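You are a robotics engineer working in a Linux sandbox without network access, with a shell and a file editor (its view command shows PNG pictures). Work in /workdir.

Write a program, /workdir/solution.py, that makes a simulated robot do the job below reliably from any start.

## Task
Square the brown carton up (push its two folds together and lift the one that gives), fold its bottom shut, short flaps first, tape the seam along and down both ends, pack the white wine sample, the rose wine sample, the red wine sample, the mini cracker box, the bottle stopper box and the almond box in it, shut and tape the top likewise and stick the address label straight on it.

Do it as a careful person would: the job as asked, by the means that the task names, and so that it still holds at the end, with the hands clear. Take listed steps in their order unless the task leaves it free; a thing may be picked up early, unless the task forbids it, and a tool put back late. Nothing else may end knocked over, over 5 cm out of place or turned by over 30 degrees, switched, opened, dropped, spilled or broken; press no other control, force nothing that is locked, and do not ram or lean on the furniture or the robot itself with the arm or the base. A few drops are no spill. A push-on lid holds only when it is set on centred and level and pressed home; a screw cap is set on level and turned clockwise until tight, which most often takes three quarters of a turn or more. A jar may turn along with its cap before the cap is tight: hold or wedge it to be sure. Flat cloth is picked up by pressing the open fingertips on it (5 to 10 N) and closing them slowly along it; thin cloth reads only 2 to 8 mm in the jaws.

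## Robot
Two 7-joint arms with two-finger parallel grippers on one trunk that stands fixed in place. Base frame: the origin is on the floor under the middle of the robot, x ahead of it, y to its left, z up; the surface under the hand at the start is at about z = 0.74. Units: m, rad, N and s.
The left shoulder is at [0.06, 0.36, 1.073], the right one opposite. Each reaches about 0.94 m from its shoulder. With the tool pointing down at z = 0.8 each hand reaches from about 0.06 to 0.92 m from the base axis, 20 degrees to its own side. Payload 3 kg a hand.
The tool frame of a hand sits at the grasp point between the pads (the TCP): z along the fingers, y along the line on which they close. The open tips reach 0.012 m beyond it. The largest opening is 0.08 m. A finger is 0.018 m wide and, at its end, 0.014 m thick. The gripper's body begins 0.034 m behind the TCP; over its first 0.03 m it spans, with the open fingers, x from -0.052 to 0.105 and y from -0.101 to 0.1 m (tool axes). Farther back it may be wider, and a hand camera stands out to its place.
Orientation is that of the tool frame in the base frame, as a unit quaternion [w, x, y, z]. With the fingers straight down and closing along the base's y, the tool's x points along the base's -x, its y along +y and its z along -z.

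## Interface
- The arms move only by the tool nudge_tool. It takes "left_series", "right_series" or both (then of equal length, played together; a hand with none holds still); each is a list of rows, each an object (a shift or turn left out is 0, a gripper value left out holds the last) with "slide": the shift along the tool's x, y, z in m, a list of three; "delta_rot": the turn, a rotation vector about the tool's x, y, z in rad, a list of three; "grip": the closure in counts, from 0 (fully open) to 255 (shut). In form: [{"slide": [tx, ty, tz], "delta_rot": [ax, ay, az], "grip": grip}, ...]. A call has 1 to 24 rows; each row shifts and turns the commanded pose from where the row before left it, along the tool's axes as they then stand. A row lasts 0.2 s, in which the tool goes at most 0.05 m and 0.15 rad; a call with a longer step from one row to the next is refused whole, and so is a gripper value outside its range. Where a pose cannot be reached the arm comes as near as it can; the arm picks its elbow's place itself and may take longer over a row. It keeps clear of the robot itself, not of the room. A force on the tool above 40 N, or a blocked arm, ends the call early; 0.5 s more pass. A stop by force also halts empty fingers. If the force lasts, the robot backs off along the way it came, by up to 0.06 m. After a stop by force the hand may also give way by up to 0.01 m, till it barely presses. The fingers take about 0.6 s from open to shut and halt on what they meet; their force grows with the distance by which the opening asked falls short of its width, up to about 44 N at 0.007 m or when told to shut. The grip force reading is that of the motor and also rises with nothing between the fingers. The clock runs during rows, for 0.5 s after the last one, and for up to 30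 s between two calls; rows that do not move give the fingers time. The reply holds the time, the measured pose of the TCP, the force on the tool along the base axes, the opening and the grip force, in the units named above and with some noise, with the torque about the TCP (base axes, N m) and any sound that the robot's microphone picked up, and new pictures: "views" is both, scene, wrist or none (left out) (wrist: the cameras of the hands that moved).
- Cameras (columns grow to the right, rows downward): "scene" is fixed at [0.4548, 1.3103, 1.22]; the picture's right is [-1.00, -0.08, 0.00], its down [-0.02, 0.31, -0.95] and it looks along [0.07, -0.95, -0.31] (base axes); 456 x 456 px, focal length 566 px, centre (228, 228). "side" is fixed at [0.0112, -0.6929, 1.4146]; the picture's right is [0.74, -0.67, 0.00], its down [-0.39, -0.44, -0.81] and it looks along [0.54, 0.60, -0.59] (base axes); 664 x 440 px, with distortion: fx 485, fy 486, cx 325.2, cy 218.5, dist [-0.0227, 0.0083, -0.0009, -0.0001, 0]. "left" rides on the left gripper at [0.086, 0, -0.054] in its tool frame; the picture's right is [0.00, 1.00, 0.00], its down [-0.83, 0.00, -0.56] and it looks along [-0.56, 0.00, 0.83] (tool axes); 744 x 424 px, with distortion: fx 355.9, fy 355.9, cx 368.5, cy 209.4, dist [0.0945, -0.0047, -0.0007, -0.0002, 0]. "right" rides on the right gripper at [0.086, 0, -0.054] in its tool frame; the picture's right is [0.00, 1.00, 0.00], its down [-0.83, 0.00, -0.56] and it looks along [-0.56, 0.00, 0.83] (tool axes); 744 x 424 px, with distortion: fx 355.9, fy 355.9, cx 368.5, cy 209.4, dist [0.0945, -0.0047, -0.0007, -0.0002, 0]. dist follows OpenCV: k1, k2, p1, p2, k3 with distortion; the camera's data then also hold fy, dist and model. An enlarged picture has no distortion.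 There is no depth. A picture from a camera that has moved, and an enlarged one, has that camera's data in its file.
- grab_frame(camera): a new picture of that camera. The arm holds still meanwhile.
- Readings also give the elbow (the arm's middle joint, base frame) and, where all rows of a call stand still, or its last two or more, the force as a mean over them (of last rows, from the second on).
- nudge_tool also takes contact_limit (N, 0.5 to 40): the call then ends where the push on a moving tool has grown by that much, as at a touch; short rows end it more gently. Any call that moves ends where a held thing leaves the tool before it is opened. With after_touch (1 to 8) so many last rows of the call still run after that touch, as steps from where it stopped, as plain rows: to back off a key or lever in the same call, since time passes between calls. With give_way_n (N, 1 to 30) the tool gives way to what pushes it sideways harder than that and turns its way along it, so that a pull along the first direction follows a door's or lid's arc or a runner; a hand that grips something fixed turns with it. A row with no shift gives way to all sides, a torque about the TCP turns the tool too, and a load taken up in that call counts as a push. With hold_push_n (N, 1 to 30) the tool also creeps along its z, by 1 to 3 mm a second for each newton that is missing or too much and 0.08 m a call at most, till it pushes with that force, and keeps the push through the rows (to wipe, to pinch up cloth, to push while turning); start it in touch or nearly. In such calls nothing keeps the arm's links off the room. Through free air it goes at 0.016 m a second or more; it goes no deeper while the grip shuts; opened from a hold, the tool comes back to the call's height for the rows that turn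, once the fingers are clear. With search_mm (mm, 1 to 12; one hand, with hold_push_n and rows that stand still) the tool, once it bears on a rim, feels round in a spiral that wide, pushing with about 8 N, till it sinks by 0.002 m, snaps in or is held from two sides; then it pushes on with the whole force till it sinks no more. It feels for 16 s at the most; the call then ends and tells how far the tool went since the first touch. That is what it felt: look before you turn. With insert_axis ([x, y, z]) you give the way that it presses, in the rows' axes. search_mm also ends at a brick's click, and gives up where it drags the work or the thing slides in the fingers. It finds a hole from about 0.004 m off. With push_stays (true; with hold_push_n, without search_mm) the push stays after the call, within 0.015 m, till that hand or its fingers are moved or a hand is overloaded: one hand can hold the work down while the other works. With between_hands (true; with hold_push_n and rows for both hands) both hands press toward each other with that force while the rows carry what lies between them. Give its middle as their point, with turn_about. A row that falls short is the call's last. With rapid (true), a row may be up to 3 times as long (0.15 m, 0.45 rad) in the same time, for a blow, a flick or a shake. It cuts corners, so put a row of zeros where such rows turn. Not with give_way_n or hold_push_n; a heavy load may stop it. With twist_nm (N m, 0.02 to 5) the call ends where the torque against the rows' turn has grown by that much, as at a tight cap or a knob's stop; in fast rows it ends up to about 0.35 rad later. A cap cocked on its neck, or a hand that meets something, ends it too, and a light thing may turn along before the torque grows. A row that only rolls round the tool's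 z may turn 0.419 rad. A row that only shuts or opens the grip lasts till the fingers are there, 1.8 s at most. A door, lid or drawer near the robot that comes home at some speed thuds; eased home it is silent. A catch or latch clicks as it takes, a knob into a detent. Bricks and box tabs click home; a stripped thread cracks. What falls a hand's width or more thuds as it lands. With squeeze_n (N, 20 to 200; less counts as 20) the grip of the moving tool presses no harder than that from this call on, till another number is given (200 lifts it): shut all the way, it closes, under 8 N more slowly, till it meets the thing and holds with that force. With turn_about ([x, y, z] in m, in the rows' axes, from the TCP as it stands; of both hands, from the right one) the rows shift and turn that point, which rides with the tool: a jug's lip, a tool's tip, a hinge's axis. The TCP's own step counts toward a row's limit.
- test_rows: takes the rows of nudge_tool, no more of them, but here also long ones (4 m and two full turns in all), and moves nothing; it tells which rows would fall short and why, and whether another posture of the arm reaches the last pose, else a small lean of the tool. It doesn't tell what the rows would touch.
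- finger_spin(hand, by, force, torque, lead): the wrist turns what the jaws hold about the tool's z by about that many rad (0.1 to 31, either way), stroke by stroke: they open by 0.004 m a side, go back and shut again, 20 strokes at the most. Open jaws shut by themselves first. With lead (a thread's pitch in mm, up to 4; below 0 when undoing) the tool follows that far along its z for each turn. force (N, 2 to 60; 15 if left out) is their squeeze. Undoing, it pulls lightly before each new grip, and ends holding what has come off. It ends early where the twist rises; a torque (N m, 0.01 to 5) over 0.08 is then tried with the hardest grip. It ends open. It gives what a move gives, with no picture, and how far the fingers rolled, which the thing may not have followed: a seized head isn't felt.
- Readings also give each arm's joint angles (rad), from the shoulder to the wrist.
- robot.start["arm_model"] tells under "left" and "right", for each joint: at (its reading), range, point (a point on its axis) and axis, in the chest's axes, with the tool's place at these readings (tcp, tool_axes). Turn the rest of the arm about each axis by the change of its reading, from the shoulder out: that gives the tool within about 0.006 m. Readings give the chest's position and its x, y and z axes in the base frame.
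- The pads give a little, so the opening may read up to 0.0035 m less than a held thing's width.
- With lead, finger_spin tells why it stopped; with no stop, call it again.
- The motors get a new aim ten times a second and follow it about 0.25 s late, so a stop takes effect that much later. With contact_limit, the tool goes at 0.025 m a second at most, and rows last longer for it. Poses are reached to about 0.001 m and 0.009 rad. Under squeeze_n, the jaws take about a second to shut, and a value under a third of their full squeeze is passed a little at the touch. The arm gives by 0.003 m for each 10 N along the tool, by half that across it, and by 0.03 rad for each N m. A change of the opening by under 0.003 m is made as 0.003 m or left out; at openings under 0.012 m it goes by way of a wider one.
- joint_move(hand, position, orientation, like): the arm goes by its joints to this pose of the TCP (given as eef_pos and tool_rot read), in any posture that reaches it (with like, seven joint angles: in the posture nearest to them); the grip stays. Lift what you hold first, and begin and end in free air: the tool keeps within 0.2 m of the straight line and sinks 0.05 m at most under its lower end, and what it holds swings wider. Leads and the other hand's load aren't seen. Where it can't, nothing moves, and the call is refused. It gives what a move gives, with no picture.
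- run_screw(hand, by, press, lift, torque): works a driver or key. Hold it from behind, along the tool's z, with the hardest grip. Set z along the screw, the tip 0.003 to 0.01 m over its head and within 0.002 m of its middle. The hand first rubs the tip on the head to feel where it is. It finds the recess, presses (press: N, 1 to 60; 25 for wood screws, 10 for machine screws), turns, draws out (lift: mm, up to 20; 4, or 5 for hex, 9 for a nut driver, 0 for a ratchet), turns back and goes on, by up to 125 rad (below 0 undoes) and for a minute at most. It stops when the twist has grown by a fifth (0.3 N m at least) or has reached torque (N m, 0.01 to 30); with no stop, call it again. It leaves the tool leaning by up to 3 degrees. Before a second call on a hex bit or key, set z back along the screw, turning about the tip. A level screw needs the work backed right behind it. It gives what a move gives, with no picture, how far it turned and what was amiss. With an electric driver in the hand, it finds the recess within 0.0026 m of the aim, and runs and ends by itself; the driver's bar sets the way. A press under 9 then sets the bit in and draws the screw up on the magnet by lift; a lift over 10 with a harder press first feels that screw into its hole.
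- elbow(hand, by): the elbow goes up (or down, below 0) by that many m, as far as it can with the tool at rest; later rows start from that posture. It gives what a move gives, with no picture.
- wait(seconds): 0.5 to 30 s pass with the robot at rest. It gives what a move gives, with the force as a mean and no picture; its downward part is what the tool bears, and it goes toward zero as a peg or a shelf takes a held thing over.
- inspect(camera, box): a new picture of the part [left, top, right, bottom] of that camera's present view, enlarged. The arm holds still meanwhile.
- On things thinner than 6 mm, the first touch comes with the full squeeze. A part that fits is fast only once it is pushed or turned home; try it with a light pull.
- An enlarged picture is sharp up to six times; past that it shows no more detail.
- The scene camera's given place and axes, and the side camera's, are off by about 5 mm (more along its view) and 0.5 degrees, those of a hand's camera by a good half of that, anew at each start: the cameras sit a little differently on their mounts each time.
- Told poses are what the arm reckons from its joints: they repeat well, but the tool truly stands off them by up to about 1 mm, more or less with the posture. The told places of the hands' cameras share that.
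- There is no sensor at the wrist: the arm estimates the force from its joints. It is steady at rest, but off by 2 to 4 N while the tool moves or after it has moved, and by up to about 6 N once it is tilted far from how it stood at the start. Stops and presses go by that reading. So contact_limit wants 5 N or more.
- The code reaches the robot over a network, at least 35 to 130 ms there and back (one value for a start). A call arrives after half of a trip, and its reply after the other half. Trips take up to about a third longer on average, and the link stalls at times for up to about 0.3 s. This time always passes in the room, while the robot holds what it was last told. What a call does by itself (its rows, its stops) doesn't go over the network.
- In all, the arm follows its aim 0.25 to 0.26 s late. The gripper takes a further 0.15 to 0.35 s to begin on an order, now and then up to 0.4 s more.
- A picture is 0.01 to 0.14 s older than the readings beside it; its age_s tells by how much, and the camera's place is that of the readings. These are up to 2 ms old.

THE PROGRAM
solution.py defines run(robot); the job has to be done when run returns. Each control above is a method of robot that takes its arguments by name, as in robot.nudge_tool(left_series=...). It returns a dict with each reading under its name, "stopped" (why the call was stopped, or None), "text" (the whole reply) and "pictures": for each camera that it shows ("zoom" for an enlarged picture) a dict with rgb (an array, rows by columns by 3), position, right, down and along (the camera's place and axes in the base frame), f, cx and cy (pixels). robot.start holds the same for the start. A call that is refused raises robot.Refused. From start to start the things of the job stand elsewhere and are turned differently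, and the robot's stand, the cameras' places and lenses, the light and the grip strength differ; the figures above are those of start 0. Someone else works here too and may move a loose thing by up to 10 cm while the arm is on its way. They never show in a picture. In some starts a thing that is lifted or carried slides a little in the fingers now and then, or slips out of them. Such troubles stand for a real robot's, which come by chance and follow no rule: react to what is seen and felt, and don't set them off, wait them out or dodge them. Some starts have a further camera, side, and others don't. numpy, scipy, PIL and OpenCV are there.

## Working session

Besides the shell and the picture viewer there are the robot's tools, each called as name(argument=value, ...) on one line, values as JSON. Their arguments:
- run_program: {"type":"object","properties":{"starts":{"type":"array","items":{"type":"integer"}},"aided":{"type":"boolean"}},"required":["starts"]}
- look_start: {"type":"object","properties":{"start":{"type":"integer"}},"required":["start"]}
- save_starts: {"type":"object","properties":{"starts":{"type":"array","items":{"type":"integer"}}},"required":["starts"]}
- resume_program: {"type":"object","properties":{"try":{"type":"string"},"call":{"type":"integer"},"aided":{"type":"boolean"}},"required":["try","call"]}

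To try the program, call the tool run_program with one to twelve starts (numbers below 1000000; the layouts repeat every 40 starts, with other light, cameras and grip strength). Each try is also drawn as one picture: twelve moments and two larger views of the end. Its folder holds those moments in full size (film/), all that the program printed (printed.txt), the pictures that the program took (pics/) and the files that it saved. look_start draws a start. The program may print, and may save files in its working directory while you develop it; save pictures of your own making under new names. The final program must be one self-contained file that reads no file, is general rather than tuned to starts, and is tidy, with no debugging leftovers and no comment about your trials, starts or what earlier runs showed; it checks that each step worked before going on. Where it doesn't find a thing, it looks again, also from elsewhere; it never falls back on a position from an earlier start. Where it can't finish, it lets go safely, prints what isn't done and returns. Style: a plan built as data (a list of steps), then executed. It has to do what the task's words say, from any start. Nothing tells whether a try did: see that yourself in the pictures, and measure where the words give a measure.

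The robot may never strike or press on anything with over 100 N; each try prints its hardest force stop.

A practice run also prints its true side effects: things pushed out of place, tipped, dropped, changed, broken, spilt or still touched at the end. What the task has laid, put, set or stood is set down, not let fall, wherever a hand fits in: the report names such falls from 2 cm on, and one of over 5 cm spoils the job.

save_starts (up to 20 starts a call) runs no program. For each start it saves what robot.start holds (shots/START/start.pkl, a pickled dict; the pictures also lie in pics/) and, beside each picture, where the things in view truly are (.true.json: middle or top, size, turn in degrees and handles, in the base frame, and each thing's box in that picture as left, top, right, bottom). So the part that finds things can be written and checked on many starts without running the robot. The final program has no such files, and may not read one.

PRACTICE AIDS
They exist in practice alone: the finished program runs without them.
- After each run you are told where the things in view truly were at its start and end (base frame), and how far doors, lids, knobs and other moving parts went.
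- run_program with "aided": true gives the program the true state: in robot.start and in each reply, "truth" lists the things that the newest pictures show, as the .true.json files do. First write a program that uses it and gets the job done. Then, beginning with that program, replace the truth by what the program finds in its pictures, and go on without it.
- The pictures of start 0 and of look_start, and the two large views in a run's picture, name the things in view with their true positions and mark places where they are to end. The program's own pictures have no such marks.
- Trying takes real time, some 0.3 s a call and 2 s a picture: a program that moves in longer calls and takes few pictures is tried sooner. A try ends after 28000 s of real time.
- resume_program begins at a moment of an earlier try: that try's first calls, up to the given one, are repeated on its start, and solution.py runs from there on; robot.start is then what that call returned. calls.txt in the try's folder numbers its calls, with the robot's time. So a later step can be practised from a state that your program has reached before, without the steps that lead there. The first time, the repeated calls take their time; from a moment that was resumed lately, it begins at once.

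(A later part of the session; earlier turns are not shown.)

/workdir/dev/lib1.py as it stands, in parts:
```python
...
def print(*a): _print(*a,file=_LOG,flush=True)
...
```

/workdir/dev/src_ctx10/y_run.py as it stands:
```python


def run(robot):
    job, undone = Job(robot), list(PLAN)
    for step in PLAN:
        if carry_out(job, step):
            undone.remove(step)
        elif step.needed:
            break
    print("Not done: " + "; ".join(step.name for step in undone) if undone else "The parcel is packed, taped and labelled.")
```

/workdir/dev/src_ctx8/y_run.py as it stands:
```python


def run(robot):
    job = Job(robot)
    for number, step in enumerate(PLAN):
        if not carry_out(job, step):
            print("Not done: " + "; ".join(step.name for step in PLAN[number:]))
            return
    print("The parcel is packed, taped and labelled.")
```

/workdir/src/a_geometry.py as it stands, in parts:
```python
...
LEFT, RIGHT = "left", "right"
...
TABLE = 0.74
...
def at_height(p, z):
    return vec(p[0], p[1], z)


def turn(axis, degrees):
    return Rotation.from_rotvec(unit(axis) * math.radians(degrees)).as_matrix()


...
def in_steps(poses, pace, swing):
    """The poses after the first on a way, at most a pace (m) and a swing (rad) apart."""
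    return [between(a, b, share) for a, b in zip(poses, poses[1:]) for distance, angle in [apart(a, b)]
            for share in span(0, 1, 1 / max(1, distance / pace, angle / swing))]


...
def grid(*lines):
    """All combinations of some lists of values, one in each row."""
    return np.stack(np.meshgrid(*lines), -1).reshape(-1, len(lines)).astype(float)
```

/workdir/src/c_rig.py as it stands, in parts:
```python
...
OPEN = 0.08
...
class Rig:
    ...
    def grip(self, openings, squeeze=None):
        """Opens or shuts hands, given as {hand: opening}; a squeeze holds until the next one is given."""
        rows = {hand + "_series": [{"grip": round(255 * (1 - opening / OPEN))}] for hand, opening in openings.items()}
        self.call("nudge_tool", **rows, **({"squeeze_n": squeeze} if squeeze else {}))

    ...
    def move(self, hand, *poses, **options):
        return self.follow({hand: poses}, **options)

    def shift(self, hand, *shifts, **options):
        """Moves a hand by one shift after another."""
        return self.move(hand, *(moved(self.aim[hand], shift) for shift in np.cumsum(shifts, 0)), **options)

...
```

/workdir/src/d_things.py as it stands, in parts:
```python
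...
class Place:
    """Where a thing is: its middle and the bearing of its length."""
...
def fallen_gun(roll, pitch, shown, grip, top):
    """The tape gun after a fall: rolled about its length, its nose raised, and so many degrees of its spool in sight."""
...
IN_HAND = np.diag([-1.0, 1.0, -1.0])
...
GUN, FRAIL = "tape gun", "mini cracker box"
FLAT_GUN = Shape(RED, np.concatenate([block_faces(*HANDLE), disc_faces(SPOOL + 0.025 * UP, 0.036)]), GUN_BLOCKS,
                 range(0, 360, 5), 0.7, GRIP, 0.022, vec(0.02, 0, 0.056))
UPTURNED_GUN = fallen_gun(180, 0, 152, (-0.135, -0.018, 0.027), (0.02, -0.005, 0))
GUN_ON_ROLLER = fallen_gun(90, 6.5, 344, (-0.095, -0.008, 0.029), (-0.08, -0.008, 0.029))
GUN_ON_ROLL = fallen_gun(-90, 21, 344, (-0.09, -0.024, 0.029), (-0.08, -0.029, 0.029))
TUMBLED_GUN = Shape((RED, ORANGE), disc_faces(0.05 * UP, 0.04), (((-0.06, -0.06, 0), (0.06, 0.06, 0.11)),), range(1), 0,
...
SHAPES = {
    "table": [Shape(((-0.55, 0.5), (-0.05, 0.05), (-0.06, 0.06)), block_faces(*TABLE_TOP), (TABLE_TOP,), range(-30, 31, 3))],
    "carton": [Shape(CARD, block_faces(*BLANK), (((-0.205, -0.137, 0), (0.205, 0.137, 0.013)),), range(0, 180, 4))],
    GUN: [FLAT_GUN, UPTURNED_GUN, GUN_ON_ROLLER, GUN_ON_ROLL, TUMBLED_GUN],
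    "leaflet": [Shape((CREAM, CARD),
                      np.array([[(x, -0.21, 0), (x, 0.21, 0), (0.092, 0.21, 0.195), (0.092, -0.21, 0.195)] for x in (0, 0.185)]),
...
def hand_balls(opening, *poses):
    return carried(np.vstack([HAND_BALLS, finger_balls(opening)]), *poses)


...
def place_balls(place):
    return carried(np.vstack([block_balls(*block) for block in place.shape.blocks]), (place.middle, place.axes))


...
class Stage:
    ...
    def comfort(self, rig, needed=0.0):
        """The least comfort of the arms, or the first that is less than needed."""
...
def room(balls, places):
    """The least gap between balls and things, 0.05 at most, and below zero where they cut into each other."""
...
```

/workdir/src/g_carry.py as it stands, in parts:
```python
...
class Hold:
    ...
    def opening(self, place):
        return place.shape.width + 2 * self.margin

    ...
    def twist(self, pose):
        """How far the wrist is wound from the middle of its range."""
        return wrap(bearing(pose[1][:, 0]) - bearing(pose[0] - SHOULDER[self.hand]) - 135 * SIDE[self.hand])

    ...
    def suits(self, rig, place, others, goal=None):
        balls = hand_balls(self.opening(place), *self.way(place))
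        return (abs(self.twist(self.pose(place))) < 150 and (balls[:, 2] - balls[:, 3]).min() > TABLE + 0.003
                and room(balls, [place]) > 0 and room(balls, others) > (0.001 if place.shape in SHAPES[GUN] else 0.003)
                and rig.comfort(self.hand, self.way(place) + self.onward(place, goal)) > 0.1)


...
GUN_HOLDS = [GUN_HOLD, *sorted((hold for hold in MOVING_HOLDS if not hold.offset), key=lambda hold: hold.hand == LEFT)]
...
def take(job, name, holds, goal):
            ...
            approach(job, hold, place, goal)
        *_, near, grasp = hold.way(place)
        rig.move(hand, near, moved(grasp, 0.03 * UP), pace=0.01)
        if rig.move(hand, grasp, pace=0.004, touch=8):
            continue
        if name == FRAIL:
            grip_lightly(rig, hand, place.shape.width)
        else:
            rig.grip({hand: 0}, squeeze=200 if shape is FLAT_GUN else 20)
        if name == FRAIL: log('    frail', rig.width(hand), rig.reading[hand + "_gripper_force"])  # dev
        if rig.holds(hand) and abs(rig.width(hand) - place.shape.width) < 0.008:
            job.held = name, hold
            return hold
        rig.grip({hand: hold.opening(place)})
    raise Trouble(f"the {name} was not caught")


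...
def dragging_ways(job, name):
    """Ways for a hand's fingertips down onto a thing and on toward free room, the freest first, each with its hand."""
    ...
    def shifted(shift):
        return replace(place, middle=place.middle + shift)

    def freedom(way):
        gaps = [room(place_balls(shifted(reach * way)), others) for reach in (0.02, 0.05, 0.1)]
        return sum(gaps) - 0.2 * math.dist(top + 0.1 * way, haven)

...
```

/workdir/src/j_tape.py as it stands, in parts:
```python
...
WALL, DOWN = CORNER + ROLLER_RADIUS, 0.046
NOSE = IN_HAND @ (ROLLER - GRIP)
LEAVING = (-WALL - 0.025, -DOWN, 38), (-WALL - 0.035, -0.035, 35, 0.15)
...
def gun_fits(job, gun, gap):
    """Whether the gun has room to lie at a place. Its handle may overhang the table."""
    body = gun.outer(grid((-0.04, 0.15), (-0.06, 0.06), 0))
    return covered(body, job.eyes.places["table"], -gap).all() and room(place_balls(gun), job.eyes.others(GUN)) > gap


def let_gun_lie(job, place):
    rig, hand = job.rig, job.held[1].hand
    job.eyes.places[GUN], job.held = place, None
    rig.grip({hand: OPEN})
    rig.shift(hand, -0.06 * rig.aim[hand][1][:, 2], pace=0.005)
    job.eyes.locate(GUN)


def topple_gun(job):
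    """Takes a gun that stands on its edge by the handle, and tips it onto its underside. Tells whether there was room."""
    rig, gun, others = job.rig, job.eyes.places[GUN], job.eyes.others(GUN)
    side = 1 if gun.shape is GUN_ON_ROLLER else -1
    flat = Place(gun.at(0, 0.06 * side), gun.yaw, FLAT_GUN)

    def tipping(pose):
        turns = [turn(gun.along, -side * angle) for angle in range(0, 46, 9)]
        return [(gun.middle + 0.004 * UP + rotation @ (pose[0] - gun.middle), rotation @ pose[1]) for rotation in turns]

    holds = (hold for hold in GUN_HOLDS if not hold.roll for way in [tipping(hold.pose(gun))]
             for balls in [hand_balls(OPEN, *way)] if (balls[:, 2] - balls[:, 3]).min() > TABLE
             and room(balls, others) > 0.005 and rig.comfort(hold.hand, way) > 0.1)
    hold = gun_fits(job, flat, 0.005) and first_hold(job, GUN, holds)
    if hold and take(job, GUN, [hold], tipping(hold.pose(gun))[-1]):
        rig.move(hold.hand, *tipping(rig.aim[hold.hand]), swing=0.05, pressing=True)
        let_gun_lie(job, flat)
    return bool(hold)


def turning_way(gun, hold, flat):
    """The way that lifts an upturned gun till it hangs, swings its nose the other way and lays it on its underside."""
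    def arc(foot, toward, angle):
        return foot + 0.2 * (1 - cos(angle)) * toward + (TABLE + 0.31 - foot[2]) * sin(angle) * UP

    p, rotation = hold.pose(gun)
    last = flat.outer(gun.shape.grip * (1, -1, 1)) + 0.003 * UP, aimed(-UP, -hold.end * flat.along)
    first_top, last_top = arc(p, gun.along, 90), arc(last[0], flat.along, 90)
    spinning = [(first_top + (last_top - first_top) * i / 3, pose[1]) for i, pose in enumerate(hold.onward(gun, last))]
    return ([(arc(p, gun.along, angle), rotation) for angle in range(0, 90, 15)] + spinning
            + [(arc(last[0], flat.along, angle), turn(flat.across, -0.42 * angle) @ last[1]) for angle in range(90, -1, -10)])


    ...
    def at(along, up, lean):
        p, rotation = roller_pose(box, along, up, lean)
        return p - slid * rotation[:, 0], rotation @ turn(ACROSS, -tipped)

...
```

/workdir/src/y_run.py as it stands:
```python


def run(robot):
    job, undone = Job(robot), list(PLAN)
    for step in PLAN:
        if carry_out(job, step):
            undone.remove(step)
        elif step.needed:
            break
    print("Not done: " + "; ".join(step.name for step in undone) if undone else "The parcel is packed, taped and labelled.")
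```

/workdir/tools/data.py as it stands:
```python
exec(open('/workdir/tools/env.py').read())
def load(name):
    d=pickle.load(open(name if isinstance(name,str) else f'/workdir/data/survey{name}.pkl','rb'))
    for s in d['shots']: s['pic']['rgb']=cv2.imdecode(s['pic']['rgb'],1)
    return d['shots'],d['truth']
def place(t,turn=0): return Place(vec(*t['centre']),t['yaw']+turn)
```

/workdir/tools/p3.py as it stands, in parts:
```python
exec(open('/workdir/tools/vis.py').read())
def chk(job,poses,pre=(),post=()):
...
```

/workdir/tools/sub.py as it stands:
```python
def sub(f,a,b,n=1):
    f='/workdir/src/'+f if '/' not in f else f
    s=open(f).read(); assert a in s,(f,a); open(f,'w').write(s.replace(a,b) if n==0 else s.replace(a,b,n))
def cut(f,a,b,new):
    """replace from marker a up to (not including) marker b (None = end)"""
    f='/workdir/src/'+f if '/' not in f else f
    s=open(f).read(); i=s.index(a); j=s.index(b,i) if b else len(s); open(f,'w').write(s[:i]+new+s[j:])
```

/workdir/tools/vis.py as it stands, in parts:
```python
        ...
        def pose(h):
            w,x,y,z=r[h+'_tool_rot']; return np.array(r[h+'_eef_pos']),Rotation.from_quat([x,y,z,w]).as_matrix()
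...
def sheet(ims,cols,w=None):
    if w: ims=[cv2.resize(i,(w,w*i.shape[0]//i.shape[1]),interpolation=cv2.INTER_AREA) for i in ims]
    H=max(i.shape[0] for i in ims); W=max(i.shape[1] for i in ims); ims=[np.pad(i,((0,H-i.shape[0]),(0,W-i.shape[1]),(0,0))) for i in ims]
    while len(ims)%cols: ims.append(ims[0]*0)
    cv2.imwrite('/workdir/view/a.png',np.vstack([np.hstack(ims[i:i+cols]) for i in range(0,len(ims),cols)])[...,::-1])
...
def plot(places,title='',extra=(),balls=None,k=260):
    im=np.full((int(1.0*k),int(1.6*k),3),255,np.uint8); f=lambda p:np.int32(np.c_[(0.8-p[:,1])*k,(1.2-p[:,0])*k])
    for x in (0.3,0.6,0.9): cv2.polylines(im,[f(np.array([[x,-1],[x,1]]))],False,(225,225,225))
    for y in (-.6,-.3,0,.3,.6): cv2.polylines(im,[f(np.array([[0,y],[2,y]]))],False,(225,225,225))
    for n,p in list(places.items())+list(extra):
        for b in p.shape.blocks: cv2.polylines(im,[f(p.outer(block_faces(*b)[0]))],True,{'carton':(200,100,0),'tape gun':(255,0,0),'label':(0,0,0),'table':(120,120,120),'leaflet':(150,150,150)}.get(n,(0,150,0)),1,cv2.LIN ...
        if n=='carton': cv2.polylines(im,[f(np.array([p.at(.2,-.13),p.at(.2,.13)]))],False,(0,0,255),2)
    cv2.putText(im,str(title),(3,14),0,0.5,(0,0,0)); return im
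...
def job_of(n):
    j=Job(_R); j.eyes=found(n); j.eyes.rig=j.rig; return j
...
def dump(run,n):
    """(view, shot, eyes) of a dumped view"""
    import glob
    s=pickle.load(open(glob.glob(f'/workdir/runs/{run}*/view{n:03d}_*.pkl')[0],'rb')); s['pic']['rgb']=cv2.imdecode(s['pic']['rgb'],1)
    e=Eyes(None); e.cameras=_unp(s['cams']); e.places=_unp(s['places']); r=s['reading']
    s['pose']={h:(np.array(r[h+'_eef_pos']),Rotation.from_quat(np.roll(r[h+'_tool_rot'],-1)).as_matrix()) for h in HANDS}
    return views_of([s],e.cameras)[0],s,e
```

```bash
cd /workdir; cat > /tmp/e1.py <<'E'
exec(open('/workdir/tools/sub.py').read())
cut('j_tape','def topple_gun(job):','def turning_way(','''def topple_gun(job):
    """Slides a gun that stands on its edge to free room, and tips it onto its underside. Tells whether there was room."""
    rig, gun, others = job.rig, job.eyes.places[GUN], job.eyes.others(GUN)
    side = 1 if gun.shape is GUN_ON_ROLLER else -1
    holds = [hold for hold in GUN_HOLDS[1:] if not hold.roll and hold.margin > 0.01 and hold.suits(rig, gun, others)]
    shifts = sorted(grid(np.arange(-0.1, 0.11, 0.05), np.arange(-0.15, 0.16, 0.03), 0.004), key=np.linalg.norm)
    for edge, hold in product(map(gun.outer, shifts), holds):
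        flat, (p, rotation) = Place(at_height(edge + 0.055 * side * gun.across, TABLE), gun.yaw, FLAT_GUN), hold.pose(gun)
        way = [(edge + tip @ (p - gun.middle), tip @ rotation) for a in range(0, 43, 7) for tip in [turn(gun.along, -side * a)]]
        balls = hand_balls(LOOSE, *in_steps([hold.pose(gun), *way], 0.03, 1))
        if (gun_fits(job, flat, 0.01) and (balls[:, 2] - balls[:, 3]).min() > TABLE and room(balls, others) > 0.003
                and rig.comfort(hold.hand, way) > 0.1):
            if take(job, GUN, [hold], way[-1]):
                rig.move(hold.hand, *way, pace=0.008, swing=0.05, pressing=True)
                let_gun_lie(job, flat)
            return True
    return False


''')
sub('j_tape','    rig.grip({hand: OPEN})\n    rig.shift(hand, -0.06','    rig.grip({hand: LOOSE})\n    rig.shift(hand, -0.06')
sub('j_tape','NOSE = IN_HAND','LOOSE = 0.062\nNOSE = IN_HAND')
sub('g_carry','squeeze=200 if shape is FLAT_GUN else 20','squeeze=200 if name == GUN and shape is not UPTURNED_GUN else 20')
sub('d_things','fallen_gun(-90, 21, 344, (-0.09, -0.024, 0.029)','fallen_gun(-90, 21, 344, (-0.11, -0.018, 0.029)')
E
cat tools/sub.py; python3 /tmp/e1.py; sed -n 48,75p src/j_tape.py | head -5
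cat > /tmp/t1.py <<'E'
exec(open('/workdir/tools/vis.py').read())
def take(job,name,holds,goal): print('   take',holds[0],goal[0]); return None
for n in (24,30,36,42,60):
    v,s,e=dump('074_start12',n); j=job_of(12); j.eyes=e; e.rig=j.rig
    g=e.places[GUN]; print(n,SHAPES[GUN].index(g.shape),g.middle,g.yaw); t=time.time(); print(topple_gun(j),time.time()-t)
E
python3 /tmp/t1.py
```

```text
def sub(f,a,b,n=1):
    f='/workdir/src/'+f if '/' not in f else f
    s=open(f).read(); assert a in s,(f,a); open(f,'w').write(s.replace(a,b) if n==0 else s.replace(a,b,n))
def cut(f,a,b,new):
    """replace from marker a up to (not including) marker b (None = end)"""
    f='/workdir/src/'+f if '/' not in f else f
    s=open(f).read(); i=s.index(a); j=s.index(b,i) if b else len(s); open(f,'w').write(s[:i]+new+s[j:])


def topple_gun(job):
    """Takes a gun that stands on its edge by the handle, and tips it onto its underside. Tells whether there was room."""
    rig, gun, others = job.rig, job.eyes.places[GUN], job.eyes.others(GUN)
24 2 [ 0.686 -0.319  0.74 ] 19.224591157717143
False 0.0008969306945800781
30 2 [ 0.697 -0.318  0.74 ] 18.93061570971101
False 0.0005953311920166016
36 2 [ 0.604 -0.35   0.74 ] 18.694121577288552
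False 0.0005934238433837891
42 2 [ 0.612 -0.348  0.74 ] 18.686130729575694
False 0.0005986690521240234
60 2 [ 0.621 -0.348  0.74 ] 18.085149518478843
False 0.0005776882171630859Traceback (most recent call last):
  File "/tmp/e1.py", line 2, in <module>
    cut('j_tape','def topple_gun(job):','def turning_way(','''def topple_gun(job):
    ~~~^^^^^^^^^^^^^^^^^^^^^^^^^^^^^^^^^^^^^^^^^^^^^^^^^^^^^^^^^^^^^^^^^^^^^^^^^^^
        """Slides a gun that stands on its edge to free room, and tips it onto its underside. Tells whether there was room."""
        ^^^^^^^^^^^^^^^^^^^^^^^^^^^^^^^^^^^^^^^^^^^^^^^^^^^^^^^^^^^^^^^^^^^^^^^^^^^^^^^^^^^^^^^^^^^^^^^^^^^^^^^^^^^^^^^^^^^^^^
    ...<16 lines>...
    
    
    ''')
    ^^^^
  File "<string>", line 7, in cut
FileNotFoundError: [Errno 2] No such file or directory: '/workdir/src/j_tape'
```

```bash
cd /workdir; sed -i "s|f='/workdir/src/'+f if '/' not in f else f|f='/workdir/src/'+f.replace('.py','')+'.py' if '/' not in f else f|" tools/sub.py; python3 /tmp/e1.py; python3 /tmp/t1.py
```

```text
24 2 [ 0.686 -0.319  0.74 ] 19.224591157717143
False 0.00885319709777832
30 2 [ 0.697 -0.318  0.74 ] 18.93061570971101
False 0.008411645889282227
36 2 [ 0.604 -0.35   0.74 ] 18.694121577288552
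False 0.008320093154907227
42 2 [ 0.612 -0.348  0.74 ] 18.686130729575694
False 0.008235931396484375
60 2 [ 0.621 -0.348  0.74 ] 18.085149518478843
False 0.008144140243530273
```

```bash
cd /workdir; cat > /tmp/t2.py <<'E'
exec(open('/workdir/tools/vis.py').read())
v,s,e=dump('074_start12',36); j=job_of(12); j.eyes=e; e.rig=j.rig
g=e.places[GUN]; others=e.others(GUN)
for sh in (GUN_ON_ROLLER,GUN_ON_ROLL):
  g=replace(g,shape=sh); print(np.round(sh.blocks,3).reshape(-1,6), sh.grip)
  for h in [hold for hold in GUN_HOLDS[1:] if not hold.roll and hold.margin > 0.01 and hold.hand==RIGHT][:10]:
    b=hand_balls(h.opening(g),*h.way(g))
    print(h.end,h.pitch,'%.0f %.3f %.3f %.3f'%(h.twist(h.pose(g)),(b[:,2]-b[:,3]).min()-TABLE,room(b,[g]),room(b,others)))
E
python3 /tmp/t2.py
```

```text
[[-0.15  -0.042 -0.005 -0.037 -0.015  0.028]
 [-0.019 -0.053  0.     0.088 -0.005  0.107]
 [ 0.09  -0.056 -0.012  0.16  -0.     0.051]
 [-0.042 -0.003  0.     0.093  0.     0.073]] [-0.093 -0.029  0.022]
-1 0 -21 0.010 0.007 -0.006
1 0 159 0.010 -0.030 -0.006
-1 15 -21 0.007 0.007 -0.010
-1 -15 -21 0.007 0.007 -0.002
1 15 159 0.007 -0.041 -0.010
1 -15 159 0.007 -0.013 -0.002
-1 30 -21 0.005 -0.022 -0.014
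-1 -30 -21 0.001 0.007 0.002
1 30 159 0.001 -0.044 -0.014
1 -30 159 0.005 -0.003 0.002
[[-0.152  0.015  0.001 -0.04   0.042  0.06 ]
 [-0.016  0.005  0.     0.09   0.053  0.105]
 [ 0.061 -0.     0.087  0.141  0.056  0.162]
 [-0.05  -0.     0.013  0.092  0.003  0.114]] [-0.109  0.029  0.026]
-1 0 -27 0.014 -0.001 0.050
1 0 153 0.014 -0.011 0.050
-1 15 -27 0.011 -0.015 0.050
-1 -15 -27 0.011 -0.005 0.050
1 15 153 0.011 -0.022 0.040
1 -15 153 0.011 -0.012 0.050
-1 30 -27 0.009 -0.030 0.044
-1 -30 -27 0.005 -0.014 0.050
1 30 153 0.005 -0.027 0.027
1 -30 153 0.009 -0.014 0.050
```

```bash
cd /workdir; cat > /tmp/e1.py <<'E'
exec(open('/workdir/tools/sub.py').read())
sub('d_things','(-0.11, -0.018, 0.029)','(-0.1, -0.018, 0.029)')
sub('g_carry','room(place_balls(shifted(reach * way)), others) for reach','room(place_balls(shifted(reach * way)) + (0, 0, 0, 0.06), others) for reach')
E
python3 /tmp/e1.py
cat > /tmp/t1.py <<'E'
exec(open('/workdir/tools/vis.py').read())
def take(job,name,holds,goal): print('   take',holds[0],goal[0]); return None
for n in (24,36,60):
    v,s,e=dump('074_start12',n); j=job_of(12); j.eyes=e; e.rig=j.rig
    g=e.places[GUN]; print(n,SHAPES[GUN].index(g.shape),g.middle,g.yaw, e.places['label'].middle); t=time.time()
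    h,p=next(dragging_ways(j,GUN)); d=p[-1][0]-p[-2][0]; print(h,d)
    for sh in (GUN_ON_ROLLER,GUN_ON_ROLL):
        e.places[GUN]=replace(g,middle=g.middle+d*.6,shape=sh);print(topple_gun(j),time.time()-t)
E
python3 /tmp/t1.py
```

```text
24 2 [ 0.686 -0.319  0.74 ] 19.224591157717143 [ 0.599 -0.545  0.74 ]
right [-0.094 -0.033  0.   ]
False 0.10443854331970215
   take Hold(hand='right', end=-1, offset=0, pitch=0, roll=0, margin=0.011) [ 0.525 -0.342  0.785]
True 0.22530603408813477
36 2 [ 0.604 -0.35   0.74 ] 18.694121577288552 [ 0.599 -0.545  0.74 ]
right [0.095 0.032 0.   ]
False 0.10113716125488281
   take Hold(hand='right', end=-1, offset=0, pitch=0, roll=0, margin=0.011) [ 0.509 -0.348  0.785]
True 0.22800135612487793
60 2 [ 0.621 -0.348  0.74 ] 18.085149518478843 [ 0.599 -0.545  0.74 ]
right [0.095 0.031 0.   ]
False 0.10664010047912598
   take Hold(hand='right', end=-1, offset=0, pitch=0, roll=0, margin=0.011) [ 0.62  -0.315  0.785]
True 0.23796653747558594
```

```bash
cd /workdir; cat > /tmp/e1.py <<'E'
exec(open('/workdir/tools/sub.py').read())
sub('j_tape','if not hold.roll and hold.margin > 0.01 and hold.suits','if side * hold.roll <= 0 and hold.margin > 0.01 and hold.suits')
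sub('j_tape','''        way = [(edge + tip @ (p - gun.middle), tip @ rotation) for a in range(0, 43, 7) for tip in [turn(gun.along, -side * a)]]
''','''        tips = [turn(gun.along, -side * angle) for angle in np.linspace(0, 42 - abs(hold.roll), 7)]
        way = [(edge + tip @ (p - gun.middle), tip @ rotation) for tip in tips]
''')
E
python3 /tmp/e1.py;python3 /tmp/t1.py; cat tools/build.py | head -30
```

```text
24 2 [ 0.686 -0.319  0.74 ] 19.224591157717143 [ 0.599 -0.545  0.74 ]
right [-0.094 -0.033  0.   ]
False 0.11623120307922363
   take Hold(hand='right', end=-1, offset=0, pitch=0, roll=0, margin=0.011) [ 0.525 -0.342  0.785]
True 0.24744725227355957
36 2 [ 0.604 -0.35   0.74 ] 18.694121577288552 [ 0.599 -0.545  0.74 ]
right [0.095 0.032 0.   ]
False 0.11155390739440918
   take Hold(hand='right', end=-1, offset=0, pitch=0, roll=0, margin=0.011) [ 0.509 -0.348  0.785]
True 0.24798154830932617
60 2 [ 0.621 -0.348  0.74 ] 18.085149518478843 [ 0.599 -0.545  0.74 ]
right [0.095 0.031 0.   ]
False 0.11241841316223145
   take Hold(hand='right', end=-1, offset=0, pitch=0, roll=0, margin=0.011) [ 0.62  -0.315  0.785]
True 0.2593529224395752
"""build.py [RUN[_startN] STATE [FIRST]] [-l LAST] [-x exp.py]: dev solution.py; prints try and call for resume"""
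import sys,glob,base64,pickle,re
a=sys.argv[1:]; last=None
if '-l' in a: i=a.index('-l'); last=a[i+1]; del a[i:i+2]
exp=''
if '-x' in a: i=a.index('-x'); exp=open(a[i+1]).read(); del a[i:i+2]
src=''.join(open(f).read() for f in sorted(glob.glob('/workdir/src/[a-z]_*.py')) if not f.endswith('y_run.py'))
state=first=None
if a:
    r,_,s=a[0].partition('_')
    d=glob.glob('/workdir/runs/%03d_start%s'%(int(r),s or '*'))[0]; raw=open(glob.glob(f'{d}/**/state_{a[1]}.pkl',recursive=True)[0],'rb').read()
    state=base64.b64encode(raw).decode(); first=a[2] if len(a)>2 else a[1]; clock=pickle.loads(raw)['clock']
    c=[l.split() for l in open(d+'/calls.txt') if re.match(r'\d+ ',l)]
    c=min((x for x in c if x[3]=='wait'),key=lambda x:abs(float(x[1])-clock)); print('try',d.split('/')[-1],'call',c[0],'(dt %.2f)'%(float(c[1])-clock))
open('/workdir/solution.py','w').write(src+exp+f'AFTER_TROUBLE={bool(a and re.match(r"t[0-9]",a[1]))}\nEXP={bool(exp)}\nSTATE={state!r}\nFIRST={first!r}\nLAST={last!r}\n')
compile(open('/workdir/solution.py').read(),'s','exec')
```

```bash
cd /workdir; cat > /tmp/t2.py <<'E'
exec(open('/workdir/tools/vis.py').read())
v,s,e=dump('074_start12',36); j=job_of(12); j.eyes=e; e.rig=j.rig
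g=e.places[GUN]; others=e.others(GUN); print(e.places['carton'].middle,e.places['carton'].yaw)
for h in [hold for hold in GUN_HOLDS[1:] if hold.roll<0 and hold.end<0 and hold.margin > 0.01 and hold.hand==RIGHT][:7]:
    b=hand_balls(h.opening(g),*h.way(g))
    print(h.roll,h.pitch,'%.0f %.3f %.3f %.3f'%(h.twist(h.pose(g)),(b[:,2]-b[:,3]).min()-TABLE,room(b,[g]),room(b,others)))
print([ (round(a,2),round(c,2)) for a,c,_ in grid(np.arange(-0.1, 0.11, 0.05), np.arange(-0.15, 0.16, 0.03), 0.004) if gun_fits(j,Place(g.at(a,c+.055),g.yaw,FLAT_GUN),.01)])
sheet([plot(e.places)],1)
E
python3 /tmp/t2.py
```

```text
[ 0.645 -0.058  0.74 ] 35.9036863010877
-15 0 -21 -0.000 0.002 0.016
-15 15 -21 -0.000 -0.005 0.010
-15 -15 -21 -0.000 0.005 0.020
-27 0 -21 -0.008 -0.003 0.036
-15 30 -21 -0.001 -0.022 0.001
-15 -30 -21 -0.001 0.005 0.022
-27 15 -21 -0.008 -0.013 0.028
[(np.float64(0.05), np.float64(-0.12)), (np.float64(-0.05), np.float64(-0.09)), (np.float64(0.0), np.float64(-0.09)), (np.float64(0.05), np.float64(-0.09)), (np.float64(0.1), np.float64(-0.09)), (np.float64(-0.1), np.float64(-0.06)), (np.float64(-0.05), np.float64(-0.06)), (np.float64(0.0), np.float64(-0.06)), (np.float64(0.05), np.float64(-0.06)), (np.float64(0.1), np.float64(-0.06)), (np.float64(0.1), np.float64(-0.03))]
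```

View /workdir/view/a.png

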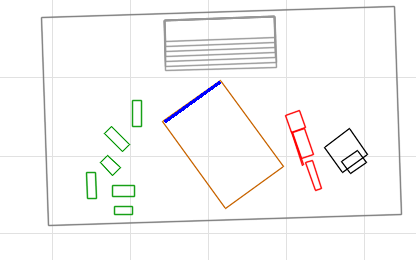

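```bash
cd /workdir; cat > /tmp/e1.py <<'E'
exec(open('/workdir/tools/sub.py').read())
sub('d_things','(-0.095, -0.008, 0.029), (-0.08, -0.008, 0.029)','(-0.095, -0.003, 0.029), (-0.08, 0, 0.029)')
sub('j_tape','''        tips = [turn(gun.along, -side * angle) for angle in np.linspace(0, 42 - abs(hold.roll), 7)]
        way = [(edge + tip @ (p - gun.middle), tip @ rotation) for tip in tips]
        balls = hand_balls(LOOSE, *in_steps([hold.pose(gun), *way], 0.03, 1))
''','''        way = [(gun.middle + share * (edge - gun.middle) + tip @ (p - gun.middle), tip @ rotation)
               for share in np.linspace(0, 1, 7) for tip in [turn(gun.along, -side * share * (42 - abs(hold.roll)))]]
        balls = hand_balls(LOOSE, *way)
''')
sub('j_tape','rig.move(hold.hand, *way, pace=0.008, swing=0.05','rig.move(hold.hand, *way[1:], pace=0.008, swing=0.05')
E
python3 /tmp/e1.py;python3 /tmp/t1.py; python3 tools/build.py
```

```text
24 2 [ 0.686 -0.319  0.74 ] 19.224591157717143 [ 0.599 -0.545  0.74 ]
right [-0.094 -0.033  0.   ]
   take Hold(hand='right', end=-1, offset=0, pitch=0, roll=-15, margin=0.011) [ 0.566 -0.441  0.779]
True 0.4034607410430908
   take Hold(hand='right', end=-1, offset=0, pitch=0, roll=0, margin=0.011) [ 0.525 -0.342  0.785]
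True 0.531421422958374
36 2 [ 0.604 -0.35   0.74 ] 18.694121577288552 [ 0.599 -0.545  0.74 ]
right [0.095 0.032 0.   ]
   take Hold(hand='right', end=-1, offset=0, pitch=0, roll=-15, margin=0.011) [ 0.634 -0.387  0.779]
True 0.4094064235687256
   take Hold(hand='right', end=-1, offset=0, pitch=0, roll=0, margin=0.011) [ 0.509 -0.348  0.785]
True 0.542957067489624
60 2 [ 0.621 -0.348  0.74 ] 18.085149518478843 [ 0.599 -0.545  0.74 ]
right [0.095 0.031 0.   ]
   take Hold(hand='right', end=-1, offset=0, pitch=0, roll=-15, margin=0.011) [ 0.65  -0.386  0.779]
True 0.30165672302246094
   take Hold(hand='right', end=-1, offset=0, pitch=0, roll=0, margin=0.011) [ 0.563 -0.302  0.785]
True 0.4354591369628906
```

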